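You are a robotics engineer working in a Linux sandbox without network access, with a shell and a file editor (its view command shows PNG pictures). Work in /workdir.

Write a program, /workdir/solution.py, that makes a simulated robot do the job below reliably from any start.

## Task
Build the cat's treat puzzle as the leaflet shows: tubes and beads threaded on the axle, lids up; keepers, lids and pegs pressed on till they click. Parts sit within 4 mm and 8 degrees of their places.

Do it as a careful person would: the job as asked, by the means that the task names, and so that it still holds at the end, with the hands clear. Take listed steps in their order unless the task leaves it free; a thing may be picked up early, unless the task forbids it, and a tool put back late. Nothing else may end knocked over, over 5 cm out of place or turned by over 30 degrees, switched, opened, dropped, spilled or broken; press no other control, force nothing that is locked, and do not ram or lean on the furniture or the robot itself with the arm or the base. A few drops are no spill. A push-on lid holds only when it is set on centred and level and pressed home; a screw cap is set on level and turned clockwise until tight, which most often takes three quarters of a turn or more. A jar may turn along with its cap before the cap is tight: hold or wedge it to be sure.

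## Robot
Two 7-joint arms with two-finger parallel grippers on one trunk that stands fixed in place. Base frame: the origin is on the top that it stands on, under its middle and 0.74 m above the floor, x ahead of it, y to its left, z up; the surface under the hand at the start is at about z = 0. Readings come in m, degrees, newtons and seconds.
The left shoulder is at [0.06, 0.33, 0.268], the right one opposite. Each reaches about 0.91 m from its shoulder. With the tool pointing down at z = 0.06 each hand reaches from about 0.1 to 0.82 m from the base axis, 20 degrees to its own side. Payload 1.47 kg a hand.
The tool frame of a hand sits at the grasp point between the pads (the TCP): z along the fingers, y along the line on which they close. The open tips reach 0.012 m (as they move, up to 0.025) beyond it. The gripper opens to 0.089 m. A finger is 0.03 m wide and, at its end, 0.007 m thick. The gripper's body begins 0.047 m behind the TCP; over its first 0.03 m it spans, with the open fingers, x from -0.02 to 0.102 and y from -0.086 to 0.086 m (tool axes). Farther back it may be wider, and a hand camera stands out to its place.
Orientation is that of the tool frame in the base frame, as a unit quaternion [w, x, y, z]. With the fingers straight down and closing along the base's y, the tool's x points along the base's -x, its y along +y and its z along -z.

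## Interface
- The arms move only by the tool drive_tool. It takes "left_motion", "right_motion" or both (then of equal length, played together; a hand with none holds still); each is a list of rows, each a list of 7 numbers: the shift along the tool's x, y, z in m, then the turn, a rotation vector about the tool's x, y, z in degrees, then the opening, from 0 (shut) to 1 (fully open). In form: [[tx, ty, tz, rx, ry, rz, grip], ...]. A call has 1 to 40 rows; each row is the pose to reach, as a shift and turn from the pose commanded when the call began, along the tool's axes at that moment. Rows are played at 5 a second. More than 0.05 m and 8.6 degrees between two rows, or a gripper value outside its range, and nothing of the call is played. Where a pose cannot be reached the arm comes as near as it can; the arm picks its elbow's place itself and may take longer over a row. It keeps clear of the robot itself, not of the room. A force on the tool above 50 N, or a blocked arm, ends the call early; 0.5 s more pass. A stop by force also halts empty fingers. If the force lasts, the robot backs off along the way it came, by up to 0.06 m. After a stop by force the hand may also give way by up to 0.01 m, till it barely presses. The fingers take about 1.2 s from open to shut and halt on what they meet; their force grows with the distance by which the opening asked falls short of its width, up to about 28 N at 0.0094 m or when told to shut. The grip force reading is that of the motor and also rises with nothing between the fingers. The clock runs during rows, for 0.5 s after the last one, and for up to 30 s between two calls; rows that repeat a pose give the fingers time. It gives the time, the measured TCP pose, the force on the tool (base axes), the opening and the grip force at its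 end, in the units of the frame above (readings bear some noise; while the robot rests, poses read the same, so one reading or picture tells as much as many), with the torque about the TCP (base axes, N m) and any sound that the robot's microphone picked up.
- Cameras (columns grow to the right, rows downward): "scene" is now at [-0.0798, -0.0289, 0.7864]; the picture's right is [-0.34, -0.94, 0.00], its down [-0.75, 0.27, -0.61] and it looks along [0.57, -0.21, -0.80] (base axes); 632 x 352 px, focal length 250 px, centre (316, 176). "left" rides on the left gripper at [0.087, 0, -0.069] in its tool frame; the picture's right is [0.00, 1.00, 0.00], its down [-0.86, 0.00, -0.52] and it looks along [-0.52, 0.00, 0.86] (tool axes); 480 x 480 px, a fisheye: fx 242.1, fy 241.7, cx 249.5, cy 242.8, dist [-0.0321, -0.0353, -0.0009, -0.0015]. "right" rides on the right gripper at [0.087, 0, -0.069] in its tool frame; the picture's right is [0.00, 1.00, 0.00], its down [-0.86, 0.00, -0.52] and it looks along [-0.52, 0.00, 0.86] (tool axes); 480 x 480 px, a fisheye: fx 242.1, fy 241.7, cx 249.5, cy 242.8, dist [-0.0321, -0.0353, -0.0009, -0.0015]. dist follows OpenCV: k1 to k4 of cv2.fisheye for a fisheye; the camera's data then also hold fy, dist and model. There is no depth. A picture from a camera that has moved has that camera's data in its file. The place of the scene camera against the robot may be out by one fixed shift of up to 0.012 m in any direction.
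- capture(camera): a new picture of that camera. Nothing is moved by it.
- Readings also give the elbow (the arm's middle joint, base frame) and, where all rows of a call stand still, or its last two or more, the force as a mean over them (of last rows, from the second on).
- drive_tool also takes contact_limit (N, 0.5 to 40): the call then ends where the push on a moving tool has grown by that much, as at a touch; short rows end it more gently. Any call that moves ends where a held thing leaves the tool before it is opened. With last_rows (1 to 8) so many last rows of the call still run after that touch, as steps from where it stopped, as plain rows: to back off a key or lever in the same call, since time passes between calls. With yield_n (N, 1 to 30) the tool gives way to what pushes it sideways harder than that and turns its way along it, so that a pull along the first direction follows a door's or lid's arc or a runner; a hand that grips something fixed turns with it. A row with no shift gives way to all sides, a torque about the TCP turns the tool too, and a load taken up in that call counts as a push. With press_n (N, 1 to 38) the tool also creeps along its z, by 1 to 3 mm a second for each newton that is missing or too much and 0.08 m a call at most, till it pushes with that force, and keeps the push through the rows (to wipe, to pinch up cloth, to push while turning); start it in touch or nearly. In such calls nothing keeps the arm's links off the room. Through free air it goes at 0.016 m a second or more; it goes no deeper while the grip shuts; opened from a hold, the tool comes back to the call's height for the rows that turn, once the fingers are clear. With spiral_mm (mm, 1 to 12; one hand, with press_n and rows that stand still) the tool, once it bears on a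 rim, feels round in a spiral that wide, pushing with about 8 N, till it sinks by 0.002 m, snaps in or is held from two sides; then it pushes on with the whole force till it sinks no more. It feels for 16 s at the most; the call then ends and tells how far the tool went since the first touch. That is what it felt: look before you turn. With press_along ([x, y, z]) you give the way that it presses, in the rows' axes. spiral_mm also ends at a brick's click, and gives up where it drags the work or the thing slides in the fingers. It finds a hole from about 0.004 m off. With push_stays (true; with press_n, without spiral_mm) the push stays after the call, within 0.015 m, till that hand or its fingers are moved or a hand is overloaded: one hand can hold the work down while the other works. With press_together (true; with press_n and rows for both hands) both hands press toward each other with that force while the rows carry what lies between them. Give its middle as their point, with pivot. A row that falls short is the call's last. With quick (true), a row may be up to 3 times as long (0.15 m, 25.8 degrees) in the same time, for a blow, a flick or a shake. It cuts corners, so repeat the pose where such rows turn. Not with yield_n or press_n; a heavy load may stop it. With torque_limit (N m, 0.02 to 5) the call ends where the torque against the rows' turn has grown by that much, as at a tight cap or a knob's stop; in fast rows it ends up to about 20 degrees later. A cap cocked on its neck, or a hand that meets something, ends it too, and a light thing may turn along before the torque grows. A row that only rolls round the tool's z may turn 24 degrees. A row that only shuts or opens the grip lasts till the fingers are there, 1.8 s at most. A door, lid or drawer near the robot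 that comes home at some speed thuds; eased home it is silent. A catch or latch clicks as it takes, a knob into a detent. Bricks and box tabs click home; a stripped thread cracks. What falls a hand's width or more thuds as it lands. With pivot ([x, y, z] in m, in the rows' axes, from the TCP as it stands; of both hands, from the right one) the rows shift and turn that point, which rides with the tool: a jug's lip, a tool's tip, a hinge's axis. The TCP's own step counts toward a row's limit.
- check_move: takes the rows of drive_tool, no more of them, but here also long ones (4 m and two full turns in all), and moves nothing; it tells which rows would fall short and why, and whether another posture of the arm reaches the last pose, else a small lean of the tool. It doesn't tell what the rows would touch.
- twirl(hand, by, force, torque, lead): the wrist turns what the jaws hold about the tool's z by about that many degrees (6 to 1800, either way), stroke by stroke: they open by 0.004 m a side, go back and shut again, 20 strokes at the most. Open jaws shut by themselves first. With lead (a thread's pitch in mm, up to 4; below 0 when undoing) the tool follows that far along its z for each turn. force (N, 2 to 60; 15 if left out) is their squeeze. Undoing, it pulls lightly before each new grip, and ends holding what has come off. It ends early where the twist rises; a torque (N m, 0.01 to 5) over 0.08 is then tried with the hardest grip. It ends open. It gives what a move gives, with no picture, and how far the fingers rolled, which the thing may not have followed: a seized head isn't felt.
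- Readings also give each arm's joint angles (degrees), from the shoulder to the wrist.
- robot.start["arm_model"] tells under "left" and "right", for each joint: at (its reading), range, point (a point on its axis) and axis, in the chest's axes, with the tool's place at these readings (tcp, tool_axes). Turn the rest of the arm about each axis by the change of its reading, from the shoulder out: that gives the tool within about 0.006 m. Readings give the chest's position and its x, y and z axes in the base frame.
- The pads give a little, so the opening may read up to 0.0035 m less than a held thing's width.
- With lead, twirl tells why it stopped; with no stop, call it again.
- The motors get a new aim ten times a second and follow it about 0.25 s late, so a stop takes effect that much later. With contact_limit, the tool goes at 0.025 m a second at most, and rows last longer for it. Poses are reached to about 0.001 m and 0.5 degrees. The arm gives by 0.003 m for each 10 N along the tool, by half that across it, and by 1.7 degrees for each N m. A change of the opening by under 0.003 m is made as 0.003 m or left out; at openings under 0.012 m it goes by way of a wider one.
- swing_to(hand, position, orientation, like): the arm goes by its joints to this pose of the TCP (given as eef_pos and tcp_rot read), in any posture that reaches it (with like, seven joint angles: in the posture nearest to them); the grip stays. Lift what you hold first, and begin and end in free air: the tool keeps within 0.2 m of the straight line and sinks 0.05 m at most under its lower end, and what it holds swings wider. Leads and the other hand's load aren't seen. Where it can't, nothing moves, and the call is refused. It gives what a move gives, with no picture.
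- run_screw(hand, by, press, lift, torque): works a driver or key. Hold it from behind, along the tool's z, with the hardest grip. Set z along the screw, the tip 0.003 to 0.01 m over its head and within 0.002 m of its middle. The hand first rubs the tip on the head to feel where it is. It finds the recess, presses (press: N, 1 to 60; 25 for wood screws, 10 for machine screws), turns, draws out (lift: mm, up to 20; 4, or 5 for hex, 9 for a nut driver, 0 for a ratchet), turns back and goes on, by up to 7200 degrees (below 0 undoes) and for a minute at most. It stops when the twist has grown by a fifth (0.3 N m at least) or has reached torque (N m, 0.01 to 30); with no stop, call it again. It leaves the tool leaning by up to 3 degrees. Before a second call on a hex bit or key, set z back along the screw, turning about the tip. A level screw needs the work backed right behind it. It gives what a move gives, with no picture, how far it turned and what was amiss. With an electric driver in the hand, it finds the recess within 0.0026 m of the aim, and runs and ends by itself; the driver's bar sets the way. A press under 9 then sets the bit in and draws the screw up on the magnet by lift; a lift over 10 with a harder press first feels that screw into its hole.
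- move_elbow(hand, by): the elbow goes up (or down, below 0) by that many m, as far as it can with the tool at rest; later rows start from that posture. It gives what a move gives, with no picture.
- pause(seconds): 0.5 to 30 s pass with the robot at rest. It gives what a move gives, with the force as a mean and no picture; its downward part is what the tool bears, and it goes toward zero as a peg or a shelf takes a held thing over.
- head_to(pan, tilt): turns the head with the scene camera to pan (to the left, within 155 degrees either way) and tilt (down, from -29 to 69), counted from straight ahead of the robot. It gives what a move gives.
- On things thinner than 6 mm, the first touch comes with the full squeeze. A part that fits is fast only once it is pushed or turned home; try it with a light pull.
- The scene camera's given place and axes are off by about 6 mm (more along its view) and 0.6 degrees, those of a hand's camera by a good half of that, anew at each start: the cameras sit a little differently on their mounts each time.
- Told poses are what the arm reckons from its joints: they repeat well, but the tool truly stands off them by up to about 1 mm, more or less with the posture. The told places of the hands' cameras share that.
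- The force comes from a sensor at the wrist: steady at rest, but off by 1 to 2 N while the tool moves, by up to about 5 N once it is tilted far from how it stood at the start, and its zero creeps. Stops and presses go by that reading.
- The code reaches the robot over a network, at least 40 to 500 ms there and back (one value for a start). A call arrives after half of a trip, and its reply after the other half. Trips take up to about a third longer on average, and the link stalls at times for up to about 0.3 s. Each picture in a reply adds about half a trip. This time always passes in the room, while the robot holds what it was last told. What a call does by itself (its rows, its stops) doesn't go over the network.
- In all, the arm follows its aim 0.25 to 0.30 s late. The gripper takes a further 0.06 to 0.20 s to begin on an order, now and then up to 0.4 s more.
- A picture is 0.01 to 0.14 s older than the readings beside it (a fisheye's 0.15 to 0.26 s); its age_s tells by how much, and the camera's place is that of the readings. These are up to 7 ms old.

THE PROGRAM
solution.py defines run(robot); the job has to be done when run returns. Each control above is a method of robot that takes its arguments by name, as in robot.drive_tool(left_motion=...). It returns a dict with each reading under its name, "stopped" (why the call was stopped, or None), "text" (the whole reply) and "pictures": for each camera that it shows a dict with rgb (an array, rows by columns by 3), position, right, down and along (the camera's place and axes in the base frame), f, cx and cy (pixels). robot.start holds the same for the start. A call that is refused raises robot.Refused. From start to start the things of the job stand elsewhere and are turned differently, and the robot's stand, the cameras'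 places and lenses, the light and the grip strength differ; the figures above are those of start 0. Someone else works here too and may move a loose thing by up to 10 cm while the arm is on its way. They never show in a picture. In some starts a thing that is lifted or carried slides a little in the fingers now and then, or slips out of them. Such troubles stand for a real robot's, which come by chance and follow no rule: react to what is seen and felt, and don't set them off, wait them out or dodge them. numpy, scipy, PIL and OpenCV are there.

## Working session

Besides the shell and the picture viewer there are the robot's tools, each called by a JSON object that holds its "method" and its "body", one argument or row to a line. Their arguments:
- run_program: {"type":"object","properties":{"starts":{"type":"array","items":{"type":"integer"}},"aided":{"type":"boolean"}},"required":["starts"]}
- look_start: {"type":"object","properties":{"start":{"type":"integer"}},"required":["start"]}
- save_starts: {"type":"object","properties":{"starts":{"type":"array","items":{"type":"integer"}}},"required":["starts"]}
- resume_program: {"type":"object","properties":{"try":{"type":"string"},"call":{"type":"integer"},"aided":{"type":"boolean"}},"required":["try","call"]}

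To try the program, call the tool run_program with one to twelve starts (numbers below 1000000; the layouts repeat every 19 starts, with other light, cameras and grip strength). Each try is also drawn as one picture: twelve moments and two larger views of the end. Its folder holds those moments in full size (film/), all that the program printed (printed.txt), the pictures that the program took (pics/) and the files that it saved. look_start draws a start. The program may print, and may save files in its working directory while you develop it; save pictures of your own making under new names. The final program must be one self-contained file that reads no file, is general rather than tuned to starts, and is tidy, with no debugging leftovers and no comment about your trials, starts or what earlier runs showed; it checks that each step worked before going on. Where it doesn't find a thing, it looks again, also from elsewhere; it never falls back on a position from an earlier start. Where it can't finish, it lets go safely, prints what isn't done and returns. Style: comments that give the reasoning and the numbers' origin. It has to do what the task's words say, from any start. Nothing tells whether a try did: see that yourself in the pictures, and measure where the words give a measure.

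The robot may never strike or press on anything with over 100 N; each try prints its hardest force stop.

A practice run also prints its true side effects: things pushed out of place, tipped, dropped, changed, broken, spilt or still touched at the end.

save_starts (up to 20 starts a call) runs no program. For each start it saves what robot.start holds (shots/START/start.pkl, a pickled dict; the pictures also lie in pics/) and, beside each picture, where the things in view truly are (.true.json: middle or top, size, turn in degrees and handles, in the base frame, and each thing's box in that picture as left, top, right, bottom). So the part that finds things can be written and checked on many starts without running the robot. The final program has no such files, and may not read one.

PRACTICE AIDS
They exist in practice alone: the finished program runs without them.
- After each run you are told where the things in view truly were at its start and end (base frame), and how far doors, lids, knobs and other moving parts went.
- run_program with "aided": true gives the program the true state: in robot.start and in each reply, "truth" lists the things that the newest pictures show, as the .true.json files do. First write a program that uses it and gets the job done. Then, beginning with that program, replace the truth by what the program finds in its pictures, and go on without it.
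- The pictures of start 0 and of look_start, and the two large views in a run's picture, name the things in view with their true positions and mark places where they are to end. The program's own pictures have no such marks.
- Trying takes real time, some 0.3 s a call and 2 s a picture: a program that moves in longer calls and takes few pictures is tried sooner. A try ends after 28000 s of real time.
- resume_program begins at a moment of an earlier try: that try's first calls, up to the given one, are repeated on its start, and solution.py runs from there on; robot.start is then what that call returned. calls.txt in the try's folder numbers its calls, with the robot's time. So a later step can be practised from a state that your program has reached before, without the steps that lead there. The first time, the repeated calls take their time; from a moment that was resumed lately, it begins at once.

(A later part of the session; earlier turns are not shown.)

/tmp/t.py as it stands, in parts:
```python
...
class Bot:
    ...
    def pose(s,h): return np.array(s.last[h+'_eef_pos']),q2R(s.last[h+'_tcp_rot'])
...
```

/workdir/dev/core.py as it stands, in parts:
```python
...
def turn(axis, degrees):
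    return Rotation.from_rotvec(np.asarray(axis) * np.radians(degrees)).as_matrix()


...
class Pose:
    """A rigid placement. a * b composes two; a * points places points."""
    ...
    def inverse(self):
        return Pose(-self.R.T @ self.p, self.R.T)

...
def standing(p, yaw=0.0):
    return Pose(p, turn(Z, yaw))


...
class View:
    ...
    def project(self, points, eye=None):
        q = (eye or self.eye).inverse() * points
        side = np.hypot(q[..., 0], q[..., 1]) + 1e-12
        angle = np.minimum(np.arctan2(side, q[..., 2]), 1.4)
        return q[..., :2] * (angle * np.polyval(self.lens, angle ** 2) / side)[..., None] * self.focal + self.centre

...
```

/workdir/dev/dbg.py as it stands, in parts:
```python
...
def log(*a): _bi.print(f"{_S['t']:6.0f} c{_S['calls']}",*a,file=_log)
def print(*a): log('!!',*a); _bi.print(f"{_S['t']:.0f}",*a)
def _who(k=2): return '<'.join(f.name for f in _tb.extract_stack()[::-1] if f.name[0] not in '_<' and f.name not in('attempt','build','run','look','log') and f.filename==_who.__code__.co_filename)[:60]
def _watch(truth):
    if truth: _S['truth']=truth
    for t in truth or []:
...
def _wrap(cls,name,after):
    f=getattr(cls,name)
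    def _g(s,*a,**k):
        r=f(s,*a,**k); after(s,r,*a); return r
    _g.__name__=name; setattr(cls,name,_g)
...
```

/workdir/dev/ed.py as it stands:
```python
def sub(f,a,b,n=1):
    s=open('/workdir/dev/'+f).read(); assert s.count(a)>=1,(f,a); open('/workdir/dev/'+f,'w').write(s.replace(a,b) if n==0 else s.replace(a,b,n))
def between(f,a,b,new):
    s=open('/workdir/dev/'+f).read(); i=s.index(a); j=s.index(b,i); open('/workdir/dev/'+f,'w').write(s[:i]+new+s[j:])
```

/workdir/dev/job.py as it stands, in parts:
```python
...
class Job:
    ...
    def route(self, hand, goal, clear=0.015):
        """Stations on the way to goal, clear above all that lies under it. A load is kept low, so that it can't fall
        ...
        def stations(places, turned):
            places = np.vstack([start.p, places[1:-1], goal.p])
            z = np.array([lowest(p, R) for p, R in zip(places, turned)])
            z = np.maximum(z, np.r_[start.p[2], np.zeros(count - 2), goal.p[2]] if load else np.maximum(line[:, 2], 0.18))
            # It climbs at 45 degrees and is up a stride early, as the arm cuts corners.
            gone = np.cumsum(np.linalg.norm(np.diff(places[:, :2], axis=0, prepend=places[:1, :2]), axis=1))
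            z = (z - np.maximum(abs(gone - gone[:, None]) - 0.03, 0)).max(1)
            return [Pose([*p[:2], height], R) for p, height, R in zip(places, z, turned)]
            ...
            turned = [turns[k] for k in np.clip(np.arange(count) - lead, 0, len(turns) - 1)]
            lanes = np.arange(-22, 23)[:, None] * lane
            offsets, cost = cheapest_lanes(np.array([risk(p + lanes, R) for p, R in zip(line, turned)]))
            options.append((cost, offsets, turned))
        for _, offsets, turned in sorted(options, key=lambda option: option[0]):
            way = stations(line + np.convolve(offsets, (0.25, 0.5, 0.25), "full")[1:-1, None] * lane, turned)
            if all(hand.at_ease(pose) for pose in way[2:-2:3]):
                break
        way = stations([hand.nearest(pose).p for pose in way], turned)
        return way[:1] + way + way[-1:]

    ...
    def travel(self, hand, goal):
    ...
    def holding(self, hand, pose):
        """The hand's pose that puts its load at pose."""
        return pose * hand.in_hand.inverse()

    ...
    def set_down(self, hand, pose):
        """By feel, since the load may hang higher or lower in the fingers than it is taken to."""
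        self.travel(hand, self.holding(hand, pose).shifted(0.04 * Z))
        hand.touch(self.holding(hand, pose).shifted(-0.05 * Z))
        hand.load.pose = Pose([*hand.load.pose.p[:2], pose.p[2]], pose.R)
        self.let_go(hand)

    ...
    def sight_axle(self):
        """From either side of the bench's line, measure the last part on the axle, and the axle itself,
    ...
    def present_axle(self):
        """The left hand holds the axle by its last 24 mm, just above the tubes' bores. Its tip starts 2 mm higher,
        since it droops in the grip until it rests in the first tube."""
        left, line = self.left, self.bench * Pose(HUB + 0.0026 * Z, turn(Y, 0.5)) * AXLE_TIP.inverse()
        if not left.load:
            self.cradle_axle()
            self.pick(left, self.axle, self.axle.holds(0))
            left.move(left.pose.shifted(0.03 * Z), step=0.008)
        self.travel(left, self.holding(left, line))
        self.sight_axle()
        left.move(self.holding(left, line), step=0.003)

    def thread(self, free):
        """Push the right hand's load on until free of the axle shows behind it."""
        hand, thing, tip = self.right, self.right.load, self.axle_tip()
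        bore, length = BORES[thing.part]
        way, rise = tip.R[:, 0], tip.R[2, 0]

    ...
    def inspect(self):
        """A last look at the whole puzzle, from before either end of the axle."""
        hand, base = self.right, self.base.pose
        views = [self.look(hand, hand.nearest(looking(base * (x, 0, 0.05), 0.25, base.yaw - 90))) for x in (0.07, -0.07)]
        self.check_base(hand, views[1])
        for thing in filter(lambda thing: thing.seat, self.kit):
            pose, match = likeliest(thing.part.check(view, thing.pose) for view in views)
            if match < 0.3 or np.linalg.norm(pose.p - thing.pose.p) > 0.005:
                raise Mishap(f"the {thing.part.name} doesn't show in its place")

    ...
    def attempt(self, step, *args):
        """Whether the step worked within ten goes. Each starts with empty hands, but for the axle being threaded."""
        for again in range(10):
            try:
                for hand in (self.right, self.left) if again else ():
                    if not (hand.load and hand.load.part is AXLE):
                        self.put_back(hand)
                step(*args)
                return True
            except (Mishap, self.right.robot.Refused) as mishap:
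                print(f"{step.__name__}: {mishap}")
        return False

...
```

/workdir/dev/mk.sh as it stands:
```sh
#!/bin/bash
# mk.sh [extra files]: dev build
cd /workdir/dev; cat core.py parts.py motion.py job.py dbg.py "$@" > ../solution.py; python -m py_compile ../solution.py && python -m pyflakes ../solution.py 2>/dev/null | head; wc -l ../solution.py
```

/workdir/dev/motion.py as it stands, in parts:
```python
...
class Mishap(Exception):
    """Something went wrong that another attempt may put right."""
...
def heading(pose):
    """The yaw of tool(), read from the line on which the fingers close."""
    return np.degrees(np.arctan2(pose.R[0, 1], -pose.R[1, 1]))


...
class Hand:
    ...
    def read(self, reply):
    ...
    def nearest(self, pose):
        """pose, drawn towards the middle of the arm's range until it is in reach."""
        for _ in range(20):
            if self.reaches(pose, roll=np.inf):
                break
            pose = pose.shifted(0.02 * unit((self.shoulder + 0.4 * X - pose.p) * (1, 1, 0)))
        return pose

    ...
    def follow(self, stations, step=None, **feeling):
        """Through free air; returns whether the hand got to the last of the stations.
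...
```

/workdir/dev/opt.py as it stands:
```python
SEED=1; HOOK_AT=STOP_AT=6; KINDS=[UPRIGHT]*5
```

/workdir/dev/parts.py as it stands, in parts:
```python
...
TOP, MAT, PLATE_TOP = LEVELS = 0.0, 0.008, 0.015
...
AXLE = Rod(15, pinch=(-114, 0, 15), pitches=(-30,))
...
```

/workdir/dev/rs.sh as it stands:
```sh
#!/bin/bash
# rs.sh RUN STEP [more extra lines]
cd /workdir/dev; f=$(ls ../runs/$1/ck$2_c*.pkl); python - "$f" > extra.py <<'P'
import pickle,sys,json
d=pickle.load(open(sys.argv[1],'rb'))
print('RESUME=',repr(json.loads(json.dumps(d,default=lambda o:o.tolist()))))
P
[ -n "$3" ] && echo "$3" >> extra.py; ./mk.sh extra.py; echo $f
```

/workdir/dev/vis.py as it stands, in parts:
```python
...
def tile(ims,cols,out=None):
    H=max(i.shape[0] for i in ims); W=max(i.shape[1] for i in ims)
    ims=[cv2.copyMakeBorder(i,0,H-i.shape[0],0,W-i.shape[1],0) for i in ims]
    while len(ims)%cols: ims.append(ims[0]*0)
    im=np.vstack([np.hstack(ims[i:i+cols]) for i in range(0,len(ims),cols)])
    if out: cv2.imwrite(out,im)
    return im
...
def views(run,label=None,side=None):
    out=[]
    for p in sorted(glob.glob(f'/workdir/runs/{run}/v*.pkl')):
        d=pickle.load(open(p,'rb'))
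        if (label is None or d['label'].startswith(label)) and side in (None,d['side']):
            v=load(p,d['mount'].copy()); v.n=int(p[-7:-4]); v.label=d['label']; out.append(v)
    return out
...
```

```bash
cd /workdir/dev; sed -n 333,339p ../runs/046_start44/calls.txt; ./lg 046_start44 0 340 'BENCH|pic .*carry|move_elbow|swing_to' 40 120 | tail -14; grep -h BENCH ../runs/04[6]_start*/log.txt | cut -c1-100; ./lg 046_start48 410 422 'truth axle k|!!|pick |touch|grip|fit|STOP' 24 140
python - <<'E'
exec(open('vis.py').read())
v=[v for v in views('046_start44') if v.n==56][0]
print(v.hand.p,heading(v.hand),180-v.hand.tilt)
for n in (47,48,49,50):
    v=[v for v in views('046_start44') if v.n==n][0]; print(n,v.label,v.hand.p,heading(v.hand),180-v.hand.tilt)
E
```

```text
333 612.4 s drive_tool
334 648.3 s drive_tool
335 649.6 s drive_tool
336 655.7 s drive_tool
337 657.0 s pause
338 657.0 s capture
c1 swing_to left None [-26. -14. -2. 120. -0. 74. -27.]
c2 swing_to right None [-27. -3. 2. 112. 0. 71. -24.]
c60 move_elbow right 0.024587053195627484 [13. -20. -34. 145. -26. 22. 19.]
c89 move_elbow left 0.03460289975580805 [21. 43. 22. 74. 17. 53. -73.]
c104 BENCH [313. 190. 0.] (np.float64(0.34099999999999997), np.float64(-0.0010000000000000052))
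c111 move_elbow right 0.027971307876456075 [-1. 23. -37. 98. 15. 64. -45.]
c122 pic 29 r carry_over<lower<fit_upright
c130 move_elbow right 0.0475257546159531 [10. -15. -56. 141. 24. 29. -69.]
c144 pic 34 r carry_over<lower<fit_upright
c174 move_elbow left 0.20477506518782712 [-17. -39. -16. 172. 27. 51. -112.]
c238 move_elbow right 0.05552548212607228 [-0. 38. -23. 102. -57. 29. 107.]
c247 move_elbow right 0.028820173427342777 [27. 22. 30. 128. 90. 21. 49.]
c338 pic 56 r carry<travel<thread<thread_bead
   131 c76  BENCH [340. 190.   0.] (np.float64(0.34099999999999997), np.float64(0.01299999999999998)
   162 c104  BENCH [313. 190.   0.] (np.float64(0.34099999999999997), np.float64(-0.0010000000000000
   136 c83  BENCH [340. 190.   0.] (np.float64(0.33699999999999997), np.float64(-0.03300000000000001
   140 c76  BENCH [321. 190.   0.] (np.float64(0.32899999999999996), np.float64(-0.02100000000000002
   135 c76  BENCH [331. 190.   0.] (np.float64(0.355), np.float64(-0.009000000000000011))
   129 c70  BENCH [333. 190.   0.] (np.float64(0.345), np.float64(-0.027))
   124 c76  BENCH [333. 190.   0.] (np.float64(0.355), np.float64(-0.011000000000000013))
   122 c75  BENCH [311. 190.   0.] (np.float64(0.34099999999999997), np.float64(0.010999999999999979
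c413 fit check_base base d [0.1 0.4 0. ] [0. 0. 0.] m 1.00 vs truth [0.3 0.4 -0.5 -0.3]
c413 STEP 18 fit_keeper
c413 pick right keeper w 47 room 13.0 heading 88 lean 0 tips z 9.5 snags 0 [0. 0. 24.5]
c418 pic 61 r pick<take_by<take<fit_keeper
c418 fit check keeper d [-0.7 -0.1 0. ] [0. 0. 0.1] m 0.98 vs truth [-0.1 0.7 -0.8 -0.3]
c420 STOP row 6 (right hand): touch muc None drive<touch<close_on<pick<take_by<take<fit_keeper
c420 touch close_on<pick<take_by< short 10.5 [527.2 -570.8 43. ] F [0.1 0.4 0.8]
c421 grip 0.065 w 0.0656 F [0.1 0.3 0.3] J [-10 27 -18 115 13 40 -124]
c421 !! fit_keeper: the fingers met something beside the keeper, or didn't close on it
[0.3236 0.1442 0.0761] -80.48849877858721 44.74599832887304
47 thread<thread_bead [0.3204 0.1424 0.0742] -80.29922456045423 45.49548591347434
48 pick<take_by<take<thread_tube [0.4446 0.1136 0.1497] 92.10676369585991 0.11458945824378475
49 sight_axle<thread_tube [0.2963 0.1081 0.1539] 99.94979281273918 30.756113736194635
50 sight_axle<thread_tube [0.3944 0.1246 0.1539] 99.96081728644029 30.961613227464824
```

```bash
cd /workdir/dev; python - <<'E'
exec(open('ed.py').read())
sub('job.py',"way = stations([hand.nearest(pose).p for pose in way], turned)","way = stations(np.array([hand.nearest(pose).p for pose in way]), turned)")
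sub('job.py',"filter(lambda thing: thing.seat, self.kit)","filter(lambda thing: thing.seat and thing is not self.train, self.kit)")
sub('job.py',"except (Mishap, self.right.robot.Refused) as mishap:","except Exception as mishap:")
sub('dbg.py',"def print(*a): log('!!',*a); _bi.print(f\"{_S['t']:.0f}\",*a)","""def print(*a):
    e=_sys.exc_info()[1]
    if e is not None and not isinstance(e,Mishap): a+=('BUG',_tb.format_exc()[-400:])
    log('!!',*a); _bi.print(f"{_S['t']:.0f}",*a)""")
s=open('dbg.py').read()
s+="""
_wrap(Hand,'follow',lambda s,r,st,*a:r or log('    SHORT',_who(),(st[-1].p-s.pose.p)*1000,Rotation.from_matrix(st[-1].R@s.pose.R.T).as_rotvec(degrees=True),np.round(s.reply[s.side+'_joint angles']),s.reply['text'][:0]))
"""
open('dbg.py','w').write(s)
E
./rs.sh 046_start44 11 "STOP_AT=13"
```

```text
2048 ../solution.py
../runs/046_start44/ck11_c316.pkl
```

{"method": "resume_program", "body": {
  "try": "046_start44",
  "call": 316,
  "aided": true
}}

```text
start 44: the program ran to its end; ended at 701 s after 47 calls; force stops 0; side effects: none; picture: runs/047_start44/film.png
truly, at the start (base frame, m): cat puzzle base middle [0.495, -0.232, 0.021], turned 86.0 degrees; upright middle [0.455, -0.633, 0.072], turned 93.0 degrees; upright middle [0.534, -0.629, 0.072], turned -87.0 degrees; axle middle [0.549, 0.039, 0.023], turned 3.0 degrees; orange treat tube middle [0.545, 0.119, 0.052], turned 93.0 degrees; green treat tube middle [0.445, 0.114, 0.052], turned 93.0 degrees; purple treat tube middle [0.645, 0.124, 0.052], turned 93.0 degrees; spacer bead middle [0.645, -0.634, 0.018], turned 93.0 degrees; spacer bead middle [0.642, -0.574, 0.018], turned 93.0 degrees; paw cup middle [0.637, -0.484, 0.025], turned 93.0 degrees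; axle keeper middle [0.451, -0.563, 0.016], turned 93.0 degrees; axle keeper middle [0.531, -0.559, 0.016], turned 93.0 degrees; tube lid middle [0.64, 0.214, 0.015], turned 93.0 degrees; tube lid middle [0.54, 0.209, 0.015], turned 93.0 degrees; tube lid middle [0.44, 0.203, 0.015], turned 93.0 degrees; maze peg middle [0.438, -0.509, 0.03], turned 93.0 degrees
truly, at the end (base frame, m): cat puzzle base middle [0.566, -0.243, 0.021], turned 83.0 degrees; upright middle [0.503, -0.351, 0.079], turned 83.0 degrees; upright middle [0.53, -0.122, 0.079], turned -97.0 degrees; axle middle [0.294, 0.299, 0.063], turned -81.0 degrees; orange treat tube middle [0.545, 0.119, 0.052], turned 93.0 degrees; green treat tube middle [0.301, 0.257, 0.044], turned 100.0 degrees; purple treat tube middle [0.289, 0.331, 0.044], turned 99.0 degrees; spacer bead middle [0.294, 0.294, 0.062], turned -171.0 degrees; spacer bead middle [0.307, 0.218, 0.062], turned 9.0 degrees; paw cup middle [0.637, -0.484, 0.025], turned 93.0 degrees; axle keeper middle [0.451, -0.563, 0.016], turned 93.0 degrees; axle keeper middle [0.531, -0.559, 0.016], turned 93.0 degrees; tube lid middle [0.64, 0.214, 0.015], turned 93.0 degrees; tube lid middle [0.54, 0.209, 0.015], turned 93.0 degrees; tube lid middle [0.44, 0.203, 0.015], turned 93.0 degrees; maze peg middle [0.438, -0.508, 0.03], turned 93.0 degrees
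701 Not done: orange tube, centring the axle, letting go of the axle, hanging the axle, spacing the tubes, first keeper, second keeper, lid on the orange tube, lid on the green tube, lid on the purple tube, peg 1, peg 2, peg 3, peg 4, cup, finding all parts in their places at the end
701 end 47 calls 304 pics
```

```bash
cd /workdir/dev; ls ../runs | tail -2; ./lg $(ls ../runs | tail -1) 14 40 '.' 30 170
```

```text
046_start50
047_start44
c14 pic 303 r pick<take_by<take<thread_bead
c14 fit check bead d [-0.8 -0.2 0. ] [0. 0. 0.] m 1.00 vs truth [0.6 -0.2 -0.5 0. ]
c16 touch close_on<pick<take_by< short 0.3 [640.4 -567.4 38.1] F [-0.5 0.7 0.2]
c17 grip 0.000 w 0.0189 F [-0.6 1.1 0.1] J [6 41 -24 105 -60 29 118]
c21 move_elbow right 0.025360251879026574 [28. 22. 30. 128. 90. 21. 49.]
c23 pic 304 r thread<thread_bead
c23 truth spacer bead [0.317, 0.162, 0.062] yaw 11.0 tilt 90
c23 load bead slid [0. 0. 0.] refit [0.4 -1.6 0.2] m 0.88 tilt 90 vs truth [0.5 0.5 -0.3 0. ]
c26 steer [318.7 157.1 70.7] lag [-1. -0.6 -0.3] F [-1.4 1.2 -0.1] M [-1.4 -1.4 -1.4] FL [-1.1 1.1 -0.3]
c27 steer [317.5 161.2 70.1] lag [-0.6 0.2 0.3] F [-1.3 1.2 -0.1] M [-1.4 -1.3 -1.3] FL [-0.8 1.2 -0.3]
c28 steer [317.5 164.2 70.3] lag [-1. -0.4 0.1] F [-1. 1.3 0. ] M [-1.5 -1.1 -1. ] FL [-1. 1.2 -0.5]
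c29 steer [317.1 166.4 70.1] lag [-1.1 -0.1 0.3] F [-1.3 1. 0.1] M [-1.3 -1.4 -1.3] FL [-0.8 1.1 -0.4]
c30 steer [315.2 173.8 70.3] lag [-0.4 -0. 0.1] F [-1. 1.3 -0.3] M [-1.3 -1. -1. ] FL [-0.8 1. -0.3]
c31 steer [314.3 181.1 70.2] lag [-0.7 0.2 0.2] F [-1.1 1.3 -0.3] M [-1.1 -1.1 -1.1] FL [-1. 1.1 -0.4]
c32 steer [313.1 189.1 70.3] lag [-0.8 -0.3 0.1] F [-1.4 1.3 -0.1] M [-1.3 -1.4 -1.4] FL [-0.9 1. -0.2]
c33 steer [311.5 196.4 70.8] lag [-0.5 -0.1 -0.4] F [-1. 1.3 -0.4] M [-1. -0.9 -1. ] FL [-0.9 1. -0.3]
c34 steer [310.5 204.1 70.6] lag [-0.7 -0.3 -0.2] F [-1.3 1.4 -0.3] M [-1.3 -1.3 -1.3] FL [-0.8 1. -0.3]
c35 steer [310.9 204.8 70.7] lag [-0.4 -0.7 -0.1] F [-1.3 1.4 -0.1] M [-1.5 -1.2 -1.2] FL [-1. 1.2 -0.4]
c36 grip 0.031 w 0.0308 F [-1. 1.4 -0.1] J [34 30 31 118 87 15 54]
c37 STEP 12 advance_axle
c38 STEP 14 retire
```

```bash
cd /workdir/dev; ./mk.sh
```

```text
2046 ../solution.py
```

{"method": "run_program", "body": {
  "starts": [51,52,53,54,55,56,57,58],
  "aided": true
}}

```text
start 51: the program ran to its end; ended at 1596 s after 762 calls; force stops 0; side effects: none; picture: runs/048_start51/film.png
truly, at the start (base frame, m): cat puzzle base middle [0.558, -0.203, 0.021], turned 89.0 degrees; upright middle [0.445, -0.635, 0.072], turned 90.0 degrees; upright middle [0.525, -0.635, 0.072], turned -90.0 degrees; axle middle [0.541, 0.021, 0.023], turned 1.0 degrees; orange treat tube middle [0.541, 0.101, 0.052], turned 91.0 degrees; green treat tube middle [0.441, 0.1, 0.052], turned 91.0 degrees; purple treat tube middle [0.641, 0.102, 0.052], turned 91.0 degrees; spacer bead middle [0.635, -0.645, 0.018], turned 90.0 degrees; spacer bead middle [0.635, -0.585, 0.018], turned 90.0 degrees; paw cup middle [0.635, -0.495, 0.025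], turned 90.0 degrees; axle keeper middle [0.445, -0.565, 0.016], turned 90.0 degrees; axle keeper middle [0.525, -0.565, 0.016], turned 90.0 degrees; tube lid middle [0.64, 0.192, 0.015], turned 91.0 degrees; tube lid middle [0.54, 0.191, 0.015], turned 91.0 degrees; tube lid middle [0.44, 0.19, 0.015], turned 91.0 degrees; maze peg middle [0.435, -0.51, 0.03], turned 90.0 degrees
truly, at the end (base frame, m): cat puzzle base middle [0.557, -0.203, 0.021], turned 89.0 degrees; upright middle [0.504, -0.317, 0.079], turned 89.0 degrees; upright middle [0.51, -0.087, 0.079], turned -91.0 degrees; orange treat tube middle [0.505, -0.276, 0.104], turned 88.0 degrees; green treat tube middle [0.507, -0.201, 0.104], turned 88.0 degrees; purple treat tube middle [0.509, -0.125, 0.104], turned 88.0 degrees; spacer bead middle [0.506, -0.239, 0.124], turned -2.0 degrees; spacer bead middle [0.508, -0.163, 0.124], turned -2.0 degrees; paw cup middle [0.612, -0.103, 0.032], turned 89.0 degrees; axle keeper middle [0.51, -0.087, 0.144], turned 89.0 degrees; axle keeper middle [0.504, -0.317, 0.144], turned 89.0 degrees; tube lid middle [0.509, -0.125, 0.148], turned -92.0 degrees; tube lid middle [0.507, -0.201, 0.148], turned 88.0 degrees; tube lid middle [0.505, -0.276, 0.148], turned 88.0 degrees; maze peg middle [0.591, -0.276, 0.037], turned 89.0 degrees; maze peg middle [0.624, -0.229, 0.037], turned 89.0 degrees
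641 thread_bead: the bead slipped out of the fingers
1596 The puzzle is built.
1596 end 762 calls 96 pics

start 52: the program ran to its end; ended at 1608 s after 799 calls; force stops 1, the hardest at 50 N; side effects: none; picture: runs/048_start52/film.png
truly, at the start (base frame, m): cat puzzle base middle [0.531, -0.146, 0.021], turned 107.0 degrees; upright middle [0.445, -0.585, 0.072], turned 90.0 degrees; upright middle [0.525, -0.585, 0.072], turned -90.0 degrees; axle middle [0.584, 0.08, 0.023], turned 0.0 degrees; orange treat tube middle [0.584, 0.16, 0.052], turned 90.0 degrees; green treat tube middle [0.484, 0.16, 0.052], turned 90.0 degrees; purple treat tube middle [0.684, 0.16, 0.052], turned 90.0 degrees; spacer bead middle [0.635, -0.595, 0.018], turned 90.0 degrees; spacer bead middle [0.635, -0.535, 0.018], turned 90.0 degrees; paw cup middle [0.635, -0.445, 0.025], turned 90.0 degrees; axle keeper middle [0.445, -0.515, 0.016], turned 90.0 degrees; axle keeper middle [0.525, -0.515, 0.016], turned 90.0 degrees; tube lid middle [0.684, 0.25, 0.015], turned 90.0 degrees; tube lid middle [0.584, 0.25, 0.015], turned 90.0 degrees; tube lid middle [0.484, 0.25, 0.015], turned 90.0 degrees; maze peg middle [0.435, -0.46, 0.03], turned 90.0 degrees
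truly, at the end (base frame, m): cat puzzle base middle [0.531, -0.146, 0.021], turned 107.0 degrees; upright middle [0.516, -0.27, 0.079], turned 107.0 degrees; upright middle [0.45, -0.05, 0.079], turned -73.0 degrees; orange treat tube middle [0.506, -0.232, 0.104], turned 107.0 degrees; green treat tube middle [0.484, -0.16, 0.104], turned 107.0 degrees; purple treat tube middle [0.462, -0.087, 0.104], turned 107.0 degrees; paw cup middle [0.551, -0.035, 0.032], turned 106.0 degrees; axle keeper middle [0.516, -0.27, 0.144], turned 107.0 degrees; axle keeper middle [0.45, -0.05, 0.144], turned 107.0 degrees; tube lid middle [0.462, -0.087, 0.148], turned 106.0 degrees; tube lid middle [0.484, -0.16, 0.148], turned 106.0 degrees; tube lid middle [0.506, -0.232, 0.148], turned -73.0 degrees; maze peg middle [0.631, -0.241, 0.037], turned 106.0 degrees; maze peg middle [0.586, -0.204, 0.037], turned 107.0 degrees; maze peg middle [0.603, -0.149, 0.037], turned 107.0 degrees; maze peg middle [0.558, -0.113, 0.037], turned 107.0 degrees
129 fit_upright: the upright is not where it seemed to be
1608 The puzzle is built.
1608 end 799 calls 94 pics

start 53: the program ran to its end; ended at 1747 s after 829 calls; force stops 0; side effects: none; picture: runs/048_start53/film.png
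truly, at the start (base frame, m): cat puzzle base middle [0.509, -0.192, 0.021], turned 94.0 degrees; upright middle [0.445, -0.635, 0.072], turned 90.0 degrees; upright middle [0.525, -0.635, 0.072], turned -90.0 degrees; axle middle [0.54, 0.034, 0.023], turned -8.0 degrees; orange treat tube middle [0.551, 0.113, 0.052], turned 82.0 degrees; green treat tube middle [0.452, 0.127, 0.052], turned 82.0 degrees; purple treat tube middle [0.651, 0.1, 0.052], turned 82.0 degrees; spacer bead middle [0.635, -0.645, 0.018], turned 90.0 degrees; spacer bead middle [0.635, -0.585, 0.018], turned 90.0 degrees; paw cup middle [0.635, -0.495, 0.025], turned 90.0 degrees; axle keeper middle [0.445, -0.565, 0.016], turned 90.0 degrees; axle keeper middle [0.525, -0.565, 0.016], turned 90.0 degrees; tube lid middle [0.663, 0.189, 0.015], turned 82.0 degrees; tube lid middle [0.564, 0.203, 0.015], turned 82.0 degrees; tube lid middle [0.465, 0.217, 0.015], turned 82.0 degrees; maze peg middle [0.435, -0.51, 0.03], turned 90.0 degrees
truly, at the end (base frame, m): cat puzzle base middle [0.509, -0.192, 0.021], turned 94.0 degrees; upright middle [0.467, -0.311, 0.079], turned 94.0 degrees; upright middle [0.45, -0.081, 0.079], turned -86.0 degrees; orange treat tube middle [0.464, -0.271, 0.104], turned 94.0 degrees; green treat tube middle [0.458, -0.196, 0.104], turned 94.0 degrees; purple treat tube middle [0.452, -0.12, 0.104], turned 94.0 degrees; spacer bead middle [0.455, -0.159, 0.124], turned -176.0 degrees; spacer bead middle [0.461, -0.234, 0.124], turned 4.0 degrees; paw cup middle [0.554, -0.089, 0.032], turned 101.0 degrees; axle keeper middle [0.45, -0.081, 0.144], turned 94.0 degrees; axle keeper middle [0.467, -0.311, 0.144], turned 94.0 degrees; tube lid middle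 [0.452, -0.12, 0.148], turned 90.0 degrees; tube lid middle [0.458, -0.196, 0.148], turned 94.0 degrees; tube lid middle [0.464, -0.271, 0.148], turned 95.0 degrees; maze peg middle [0.55, -0.261, 0.037], turned 94.0 degrees; maze peg middle [0.578, -0.211, 0.037], turned 94.0 degrees
616 thread_bead: the bead slipped out of the fingers
1048 fit_lid: the lid slipped out of the fingers
1164 fit_lid: the lid slipped out of the fingers
1747 The puzzle is built.
1747 end 829 calls 108 pics

start 54: the program ran to its end; ended at 1476 s after 724 calls; force stops 0; side effects: none; picture: runs/048_start54/film.png
truly, at the start (base frame, m): cat puzzle base middle [0.522, -0.225, 0.021], turned 89.0 degrees; upright middle [0.445, -0.635, 0.072], turned 90.0 degrees; upright middle [0.525, -0.635, 0.072], turned -90.0 degrees; axle middle [0.583, 0.045, 0.023], turned 2.0 degrees; orange treat tube middle [0.58, 0.125, 0.052], turned 92.0 degrees; green treat tube middle [0.48, 0.121, 0.052], turned 92.0 degrees; purple treat tube middle [0.68, 0.128, 0.052], turned 92.0 degrees; spacer bead middle [0.635, -0.645, 0.018], turned 90.0 degrees; spacer bead middle [0.635, -0.585, 0.018], turned 90.0 degrees; paw cup middle [0.635, -0.495, 0.025], turned 90.0 degrees; axle keeper middle [0.445, -0.565, 0.016], turned 90.0 degrees; axle keeper middle [0.525, -0.565, 0.016], turned 90.0 degrees; tube lid middle [0.677, 0.218, 0.015], turned 92.0 degrees; tube lid middle [0.577, 0.215, 0.015], turned 92.0 degrees; tube lid middle [0.477, 0.211, 0.015], turned 92.0 degrees; maze peg middle [0.435, -0.51, 0.03], turned 90.0 degrees
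truly, at the end (base frame, m): cat puzzle base middle [0.522, -0.225, 0.021], turned 89.0 degrees; upright middle [0.47, -0.339, 0.079], turned 89.0 degrees; upright middle [0.473, -0.109, 0.079], turned -91.0 degrees; orange treat tube middle [0.471, -0.299, 0.104], turned 89.0 degrees; green treat tube middle [0.472, -0.224, 0.104], turned 89.0 degrees; purple treat tube middle [0.473, -0.148, 0.104], turned 89.0 degrees; paw cup middle [0.574, -0.126, 0.032], turned 87.0 degrees; axle keeper middle [0.473, -0.109, 0.144], turned 89.0 degrees; axle keeper middle [0.47, -0.339, 0.144], turned 89.0 degrees; tube lid middle [0.473, -0.148, 0.148], turned -90.0 degrees; tube lid middle [0.472, -0.224, 0.148], turned -89.0 degrees; tube lid middle [0.471, -0.299, 0.148], turned 89.0 degrees; maze peg middle [0.556, -0.298, 0.037], turned 89.0 degrees; maze peg middle [0.589, -0.25, 0.037], turned 89.0 degrees; maze peg middle [0.588, -0.346, 0.037], turned 89.0 degrees; maze peg middle [0.558, -0.202, 0.037], turned 89.0 degrees
1015 fit_lid: the lid is not where it seemed to be, or out of reach
1476 The puzzle is built.
1476 end 724 calls 92 pics

start 55: the program ran to its end; ended at 1805 s after 741 calls; force stops 0; side effects: none; picture: runs/048_start55/film.png
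truly, at the start (base frame, m): cat puzzle base middle [0.563, -0.22, 0.021], turned 69.0 degrees; upright middle [0.445, -0.635, 0.072], turned 90.0 degrees; upright middle [0.525, -0.635, 0.072], turned -90.0 degrees; axle middle [0.574, 0.04, 0.023], turned -2.0 degrees; orange treat tube middle [0.576, 0.12, 0.052], turned 88.0 degrees; green treat tube middle [0.476, 0.122, 0.052], turned 88.0 degrees; purple treat tube middle [0.676, 0.117, 0.052], turned 88.0 degrees; spacer bead middle [0.635, -0.645, 0.018], turned 90.0 degrees; spacer bead middle [0.635, -0.585, 0.018], turned 90.0 degrees; paw cup middle [0.635, -0.495, 0.025], turned 90.0 degrees; axle keeper middle [0.445, -0.565, 0.016], turned 90.0 degrees; axle keeper middle [0.525, -0.565, 0.016], turned 90.0 degrees; tube lid middle [0.679, 0.207, 0.015], turned 88.0 degrees; tube lid middle [0.579, 0.21, 0.015], turned 88.0 degrees; tube lid middle [0.479, 0.212, 0.015], turned 88.0 degrees; maze peg middle [0.435, -0.51, 0.03], turned 90.0 degrees
truly, at the end (base frame, m): cat puzzle base middle [0.563, -0.22, 0.021], turned 69.0 degrees; upright middle [0.476, -0.31, 0.079], turned 69.0 degrees; upright middle [0.558, -0.095, 0.079], turned -111.0 degrees; orange treat tube middle [0.49, -0.273, 0.104], turned 69.0 degrees; green treat tube middle [0.518, -0.202, 0.104], turned 69.0 degrees; purple treat tube middle [0.545, -0.129, 0.104], turned 69.0 degrees; spacer bead middle [0.504, -0.237, 0.124], turned -21.0 degrees; spacer bead middle [0.532, -0.165, 0.124], turned -21.0 degrees; paw cup middle [0.646, -0.145, 0.032], turned 69.0 degrees; axle keeper middle [0.558, -0.095, 0.144], turned 69.0 degrees; axle keeper middle [0.476, -0.31, 0.144], turned 69.0 degrees; tube lid middle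 [0.545, -0.129, 0.148], turned 70.0 degrees; tube lid middle [0.518, -0.202, 0.148], turned 69.0 degrees; tube lid middle [0.491, -0.273, 0.149], turned 69.0 degrees; maze peg middle [0.571, -0.3, 0.037], turned 68.0 degrees; maze peg middle [0.618, -0.267, 0.037], turned 69.0 degrees
1804 The puzzle is built.
1804 end 741 calls 96 pics

start 56: the program ran to its end; ended at 1405 s after 682 calls; force stops 0; side effects: none; picture: runs/048_start56/film.png
truly, at the start (base frame, m): cat puzzle base middle [0.527, -0.243, 0.021], turned 85.0 degrees; upright middle [0.445, -0.635, 0.072], turned 90.0 degrees; upright middle [0.525, -0.635, 0.072], turned -90.0 degrees; axle middle [0.521, 0.046, 0.023], turned -6.0 degrees; orange treat tube middle [0.53, 0.125, 0.052], turned 84.0 degrees; green treat tube middle [0.431, 0.136, 0.052], turned 84.0 degrees; purple treat tube middle [0.63, 0.114, 0.052], turned 84.0 degrees; spacer bead middle [0.635, -0.645, 0.018], turned 90.0 degrees; spacer bead middle [0.635, -0.585, 0.018], turned 90.0 degrees; paw cup middle [0.635, -0.495, 0.025], turned 90.0 degrees; axle keeper middle [0.445, -0.565, 0.016], turned 90.0 degrees; axle keeper middle [0.525, -0.565, 0.016], turned 90.0 degrees; tube lid middle [0.64, 0.204, 0.015], turned 84.0 degrees; tube lid middle [0.54, 0.215, 0.015], turned 84.0 degrees; tube lid middle [0.441, 0.226, 0.015], turned 84.0 degrees; maze peg middle [0.435, -0.51, 0.03], turned 90.0 degrees
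truly, at the end (base frame, m): cat puzzle base middle [0.526, -0.243, 0.021], turned 85.0 degrees; upright middle [0.467, -0.353, 0.079], turned 85.0 degrees; upright middle [0.486, -0.124, 0.079], turned -95.0 degrees; orange treat tube middle [0.47, -0.312, 0.104], turned 85.0 degrees; green treat tube middle [0.477, -0.237, 0.104], turned 85.0 degrees; purple treat tube middle [0.483, -0.162, 0.104], turned 85.0 degrees; spacer bead middle [0.48, -0.2, 0.124], turned -5.0 degrees; spacer bead middle [0.474, -0.275, 0.124], turned -5.0 degrees; paw cup middle [0.585, -0.148, 0.032], turned 85.0 degrees; axle keeper middle [0.486, -0.124, 0.144], turned 85.0 degrees; axle keeper middle [0.467, -0.353, 0.144], turned 85.0 degrees; tube lid middle [0.483, -0.162, 0.148], turned 87.0 degrees; tube lid middle [0.477, -0.237, 0.148], turned 86.0 degrees; tube lid middle [0.47, -0.312, 0.148], turned 85.0 degrees; maze peg middle [0.556, -0.318, 0.038], turned 85.0 degrees; maze peg middle [0.592, -0.273, 0.037], turned 86.0 degrees
1405 The puzzle is built.
1405 end 682 calls 89 pics

start 57: the program ran to its end; ended at 1558 s after 708 calls; force stops 0; side effects: none; picture: runs/048_start57/film.png
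truly, at the start (base frame, m): cat puzzle base middle [0.542, -0.225, 0.021], turned 108.0 degrees; upright middle [0.454, -0.643, 0.072], turned 94.0 degrees; upright middle [0.534, -0.638, 0.072], turned -86.0 degrees; axle middle [0.548, 0.026, 0.023], turned 5.0 degrees; orange treat tube middle [0.541, 0.106, 0.052], turned 95.0 degrees; green treat tube middle [0.442, 0.097, 0.052], turned 95.0 degrees; purple treat tube middle [0.641, 0.115, 0.052], turned 95.0 degrees; spacer bead middle [0.644, -0.64, 0.018], turned 94.0 degrees; spacer bead middle [0.64, -0.581, 0.018], turned 94.0 degrees; paw cup middle [0.635, -0.491, 0.025], turned 94.0 degrees; axle keeper middle [0.45, -0.573, 0.016], turned 94.0 degrees; axle keeper middle [0.529, -0.568, 0.016], turned 94.0 degrees; tube lid middle [0.633, 0.204, 0.015], turned 95.0 degrees; tube lid middle [0.534, 0.196, 0.015], turned 95.0 degrees; tube lid middle [0.434, 0.187, 0.015], turned 95.0 degrees; maze peg middle [0.436, -0.519, 0.03], turned 94.0 degrees
truly, at the end (base frame, m): cat puzzle base middle [0.542, -0.225, 0.021], turned 108.0 degrees; upright middle [0.531, -0.35, 0.079], turned 108.0 degrees; upright middle [0.459, -0.131, 0.079], turned -72.0 degrees; orange treat tube middle [0.519, -0.313, 0.104], turned 108.0 degrees; green treat tube middle [0.495, -0.241, 0.104], turned 108.0 degrees; purple treat tube middle [0.472, -0.168, 0.104], turned 108.0 degrees; spacer bead middle [0.483, -0.205, 0.124], turned 18.0 degrees; paw cup middle [0.56, -0.115, 0.032], turned 111.0 degrees; axle keeper middle [0.459, -0.131, 0.144], turned 108.0 degrees; axle keeper middle [0.531, -0.35, 0.144], turned 109.0 degrees; tube lid middle [0.472, -0.168, 0.148], turned -72.0 degrees; tube lid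 middle [0.495, -0.241, 0.148], turned -72.0 degrees; tube lid middle [0.519, -0.313, 0.148], turned 108.0 degrees; maze peg middle [0.599, -0.282, 0.037], turned 112.0 degrees; maze peg middle [0.614, -0.227, 0.037], turned 112.0 degrees; maze peg middle [0.644, -0.318, 0.037], turned 112.0 degrees
1558 The puzzle is built.
1558 end 708 calls 89 pics

start 58: the program ran to its end; ended at 1555 s after 749 calls; force stops 0; side effects: none; picture: runs/048_start58/film.png
truly, at the start (base frame, m): cat puzzle base middle [0.516, -0.246, 0.021], turned 105.0 degrees; upright middle [0.445, -0.635, 0.072], turned 90.0 degrees; upright middle [0.525, -0.635, 0.072], turned -90.0 degrees; axle middle [0.575, 0.022, 0.023], turned -3.0 degrees; orange treat tube middle [0.579, 0.102, 0.052], turned 87.0 degrees; green treat tube middle [0.479, 0.107, 0.052], turned 87.0 degrees; purple treat tube middle [0.679, 0.098, 0.052], turned 87.0 degrees; spacer bead middle [0.635, -0.645, 0.018], turned 90.0 degrees; spacer bead middle [0.635, -0.585, 0.018], turned 90.0 degrees; paw cup middle [0.635, -0.495, 0.025], turned 90.0 degrees; axle keeper middle [0.445, -0.565, 0.016], turned 90.0 degrees; axle keeper middle [0.525, -0.565, 0.016], turned 90.0 degrees; tube lid middle [0.683, 0.187, 0.015], turned 87.0 degrees; tube lid middle [0.583, 0.192, 0.015], turned 87.0 degrees; tube lid middle [0.483, 0.197, 0.015], turned 87.0 degrees; maze peg middle [0.435, -0.51, 0.03], turned 90.0 degrees
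truly, at the end (base frame, m): cat puzzle base middle [0.516, -0.246, 0.021], turned 105.0 degrees; upright middle [0.498, -0.37, 0.079], turned 105.0 degrees; upright middle [0.438, -0.147, 0.079], turned -75.0 degrees; orange treat tube middle [0.488, -0.332, 0.104], turned 105.0 degrees; green treat tube middle [0.469, -0.259, 0.104], turned 105.0 degrees; purple treat tube middle [0.449, -0.185, 0.104], turned 105.0 degrees; paw cup middle [0.54, -0.135, 0.032], turned 105.0 degrees; axle keeper middle [0.498, -0.37, 0.144], turned 105.0 degrees; axle keeper middle [0.438, -0.147, 0.144], turned 105.0 degrees; tube lid middle [0.449, -0.185, 0.148], turned 105.0 degrees; tube lid middle [0.469, -0.259, 0.148], turned 106.0 degrees; tube lid middle [0.488, -0.332, 0.148], turned 105.0 degrees; maze peg middle [0.569, -0.306, 0.038], turned 105.0 degrees; maze peg middle [0.588, -0.251, 0.037], turned 85.0 degrees; maze peg middle [0.613, -0.344, 0.037], turned 104.0 degrees; maze peg middle [0.543, -0.214, 0.038], turned 105.0 degrees
128 fit_upright: the upright is not where it seemed to be
1555 The puzzle is built.
1555 end 749 calls 90 pics
```

```bash
cd /workdir/dev; for s in 51 52 53 54 55 56 57 58; do echo -n "$s snaps $(grep -c 'snap' ../runs/048_start$s/log.txt); "; done; echo; ./lg 048_start55 0 800 'STEP (19|2.)|SHORT|spot|snap' 24 110; python - <<'E'
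exec(open('vis.py').read())
V=views('048_start58')
ims=[]
for v in V:
    if v.label.startswith('pick') and ('fit_cup' in v.label or 'fit_peg' in v.label):
        name='paw cup' if 'cup' in v.label else 'maze peg'
        T=[t for t in v.truth if t['name']==name]
        if not T: continue
        t=min(T,key=lambda t:np.linalg.norm(np.array(t['centre'])-v.hand.p)); u=v.project(np.array(t['centre'])).astype(int); r=70 if 'cup' in name else 50
        ims.append(cv2.resize(v.rgb[max(u[1]-r,0):u[1]+r,u[0]-r:u[0]+r].clip(0,255).astype(np.uint8)[:,:,::-1],(400,400),interpolation=cv2.INTER_CUBIC))
ims=[ims[0],ims[-1],cv2.resize(V[-1].rgb.clip(0,255).astype(np.uint8)[:,:,::-1],(400,400))]
tile(ims,3,'/workdir/v/a.png')
E
```

```text
51 snaps 9; 52 snaps 9; 53 snaps 9; 54 snaps 9; 55 snaps 9; 56 snaps 9; 57 snaps 9; 58 snaps 9; 
c1 STEP 2 swing
c484 HEARD snap drive<steer<press<click_home<fit_keeper
c487 STEP 19 fit_keeper
c510 HEARD snap drive<steer<press<click_home<fit_keeper
c513 STEP 20 fit_lid orange tube
c522 spot left lid [476.1 122.1 8. ] 20 heading 20 for right
c552 HEARD snap drive<grip<let_go<settle<click_home<fit_lid
c553 STEP 21 fit_lid green tube
c562 spot left lid [476.1 122.1 8. ] 20 heading 20 for right
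c587 HEARD snap drive<steer<press<click_home<fit_lid
c590 STEP 22 fit_lid purple tube
c599 spot left lid [476.1 122.1 8. ] 20 heading 20 for right
c623 HEARD snap drive<steer<press<click_home<fit_lid
c626 STEP 23 fit_peg
c647 HEARD snap drive<steer<press<click_home<fit_peg
c650 STEP 24 fit_peg
c668 HEARD snap drive<steer<press<click_home<fit_peg
c671 STEP 25 fit_peg
c692 HEARD snap drive<steer<press<click_home<fit_peg
c695 STEP 26 fit_peg
c714 HEARD snap drive<steer<press<click_home<fit_peg
c717 STEP 27 fit_cup
c733 STEP 28 inspect
c739 STEP 29 retire
```

View /workdir/v/a.png

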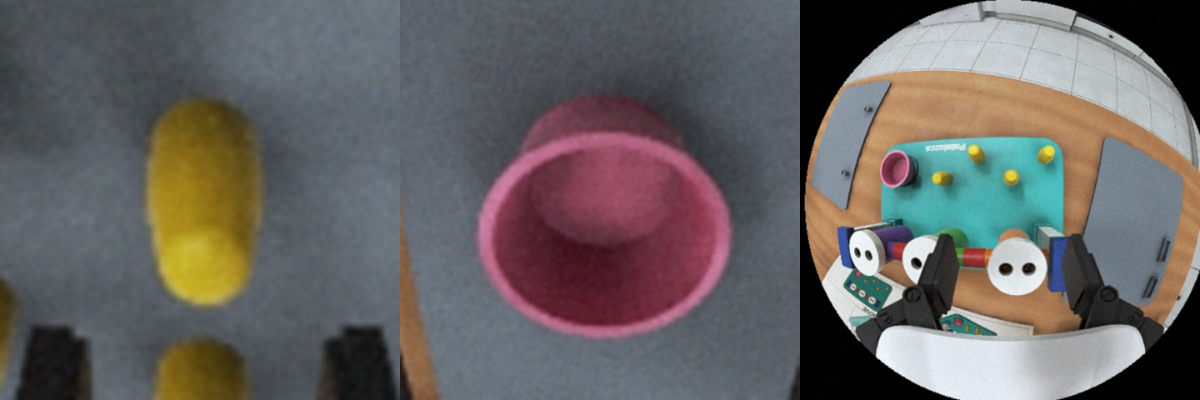

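```bash
cd /workdir/dev; ./lg 048_start55 536 556 'steer|touch|HEARD|STOP|grip|truth tube|load' 30 130;  ./lg 048_start55 575 590 'steer|touch|HEARD|STOP|grip|truth tube|load' 30 130; grep -h 'HEARD snap' ../runs/04[68]*/log.txt | awk '{print $5}' | sort | uniq -c
```

```text
c539 truth tube lid [0.489, -0.274, 0.185] yaw 69.0 tilt 0
c539 load lid slid [0. 0. 0.] refit [0.1 0. 0.3] m 0.65 vs truth [-0.6 -0.1 0. -0.2]
c541 STOP row 13 (right hand): touch mu None drive<touch<lower<click_home<fit_lid
c541 touch lower<click_home<fit_l short 6.9 [490.4 -274.1 168. ] F [-0.2 1. 0.3]
c542 steer [490.9 -273.9 167.9] lag [-0.5 -0.2 -2.1] F [-0.6 0.9 2.9] M [-1.2 0. -0.1]
c543 steer [490.2 -273.9 167.8] lag [-0.9 -0.4 -4.2] F [0.1 0.9 5.7] M [-1.5 -0.2 -0.1]
c544 steer [490.3 -273.9 167.6] lag [-1.6 -0.7 -6.2] F [-0.2 0.7 8.5] M [-1.4 -0.1 -0.1]
c545 steer [490.6 -274.1 167.5] lag [-2.6 -0.7 -8.3] F [-0.5 1.2 11.7] M [-0.8 0.3 -0.1]
c546 steer [491.1 -273.7 167.1] lag [-4. -1.2 -10.1] F [-0.6 0.8 16.4] M [-0.4 0.8 -0.1]
c547 steer [490.4 -273.7 167.2] lag [-4.6 -1.6 -12.4] F [0.4 0.7 18.9] M [-0.5 0.2 -0.2]
c548 steer [490.7 -273.7 167. ] lag [-5.6 -1.9 -14.4] F [0. 0.6 21.8] M [-0.6 0.5 -0.2]
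c549 steer [491. -274.5 166.4] lag [-6.8 -1.5 -16. ] F [0.7 0.9 24. ] M [-0.8 0. -0.2]
c550 steer [491. -274.7 165.9] lag [-7.8 -1.2 -17.7] F [1.1 0.8 25.3] M [-0.7 -0.3 -0.2]
c551 steer [491.2 -274.3 166.8] lag [-0.2 -0.4 -0.9] F [-0.3 0.3 1.8] M [-0.7 0. -0.2]
c552 HEARD snap drive<grip<let_go<settle<click_home<fit_lid
c552 grip 0.059 w 0.0596 F [0.1 0.5 -0.8] J [17 -3 -9 131 0 51 -62]
c575 grip 0.000 w 0.0451 F [-0.2 0.4 -0.8] J [38 42 12 91 -11 48 34]
c579 truth tube lid [0.518, -0.201, 0.184] yaw 69.0 tilt 0
c579 load lid slid [0. 0. 0.] refit [0.2 0.1 0. ] m 0.57 vs truth [-0.2 -0.6 0.5 -0.1]
c581 STOP row 14 (right hand): touch mu None drive<touch<lower<click_home<fit_lid
c581 touch lower<click_home<fit_l short 6.9 [517.1 -201.9 167.1] F [0. 0.3 -0.2]
c582 steer [517.6 -201.7 167. ] lag [-0.5 -0.2 -2.1] F [-0.5 0.2 2.5] M [-0.3 -0.3 -0.1]
c583 steer [517.6 -201.9 166.9] lag [-1.6 -0.3 -4.2] F [-0.3 0.7 5.3] M [-1. -0.6 -0.1]
c584 steer [517.5 -201.8 166.8] lag [-2.6 -0.6 -6.3] F [-0.1 0.3 8. ] M [-0.8 -0.3 -0.2]
c585 steer [517. -201.6 166.7] lag [-3.1 -1.1 -8.4] F [-0.4 0.3 10.3] M [-0.6 -0.7 -0.1]
c586 steer [517.1 -202. 166.6] lag [-3.9 -1.1 -10.5] F [-0.4 0.6 13.3] M [-0.4 -0.9 -0.2]
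c587 HEARD snap drive<steer<press<click_home<fit_lid
c587 steer [517.1 -201.5 165.6] lag [-4.7 -1.7 -11.7] F [0.2 0.5 16.3] M [-0.9 -0.2 -0.1]
c588 steer [517.1 -201.5 166. ] lag [0. 0. -0.4] F [0.1 0.5 -0.5] M [-0.8 -0.3 -0.2]
c589 grip 0.059 w 0.0596 F [0. 0.4 -1.1] J [12 5 4 122 0 53 -53]
```

```bash
cd /workdir/dev; python - <<'E'
exec(open('ed.py').read())
sub('job.py','''        self.travel(left, self.holding(left, line))
        self.sight_axle()
''','''        self.travel(left, self.holding(left, line))
        try:
            self.sight_axle()
        except Mishap:
            # It has swivelled down in the fingers, so it is laid on the top and taken afresh.
            self.set_down(left, standing([*line.p[:2], TOP], line.yaw))
            self.axle.known = False
            raise
''')
E
cat > axh.py <<'E'
def hook(j):
    pick=Job.pick; n=[0]; rng=np.random.default_rng(SEED); travel=Job.travel
    def _p(j,hand,thing,holds):
        pick(j,hand,thing,holds)
        if thing.part is AXLE: n[0]+=1
    def _t(j,hand,goal):
        if hand.load is j.axle and j.axle.part is AXLE and 0<n[0]<=len(MODES) and MODES[n[0]-1]:
            mode=MODES[n[0]-1]; MODES[n[0]-1]=None
            if mode=='droop':
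                grip=Pose(AXLE.pinch); before=hand.in_hand
                hand.in_hand=hand.in_hand*grip*Pose(R=turn(Y,-8))*grip.inverse(); j.axle.pose=hand.pose*hand.in_hand
                goal=goal*before*hand.in_hand.inverse(); log('DROP droop')
            else:
                way=j.route(hand,goal)+[goal]; k=int(mode*len(way)); hand.follow(way[:k],step=0.012); log('DROP axle',j.axle.pose.p*1000,j.axle.pose.yaw)
                hand.load=None; j.axle.known=False; hand.grip(0.016); hand.grip(0); raise Mishap('test drop')
        return travel(j,hand,goal)
    Job.pick=_p; Job.travel=_t
E
echo "SEED=1; HOOK_AT=8; STOP_AT=9; MODES=['droop',0.3,0.6,0.9]" > opt.py; ./rs.sh 048_start56 08 "$(cat axh.py opt.py)"
```

```text
2071 ../solution.py
../runs/048_start56/ck08_c127.pkl
```

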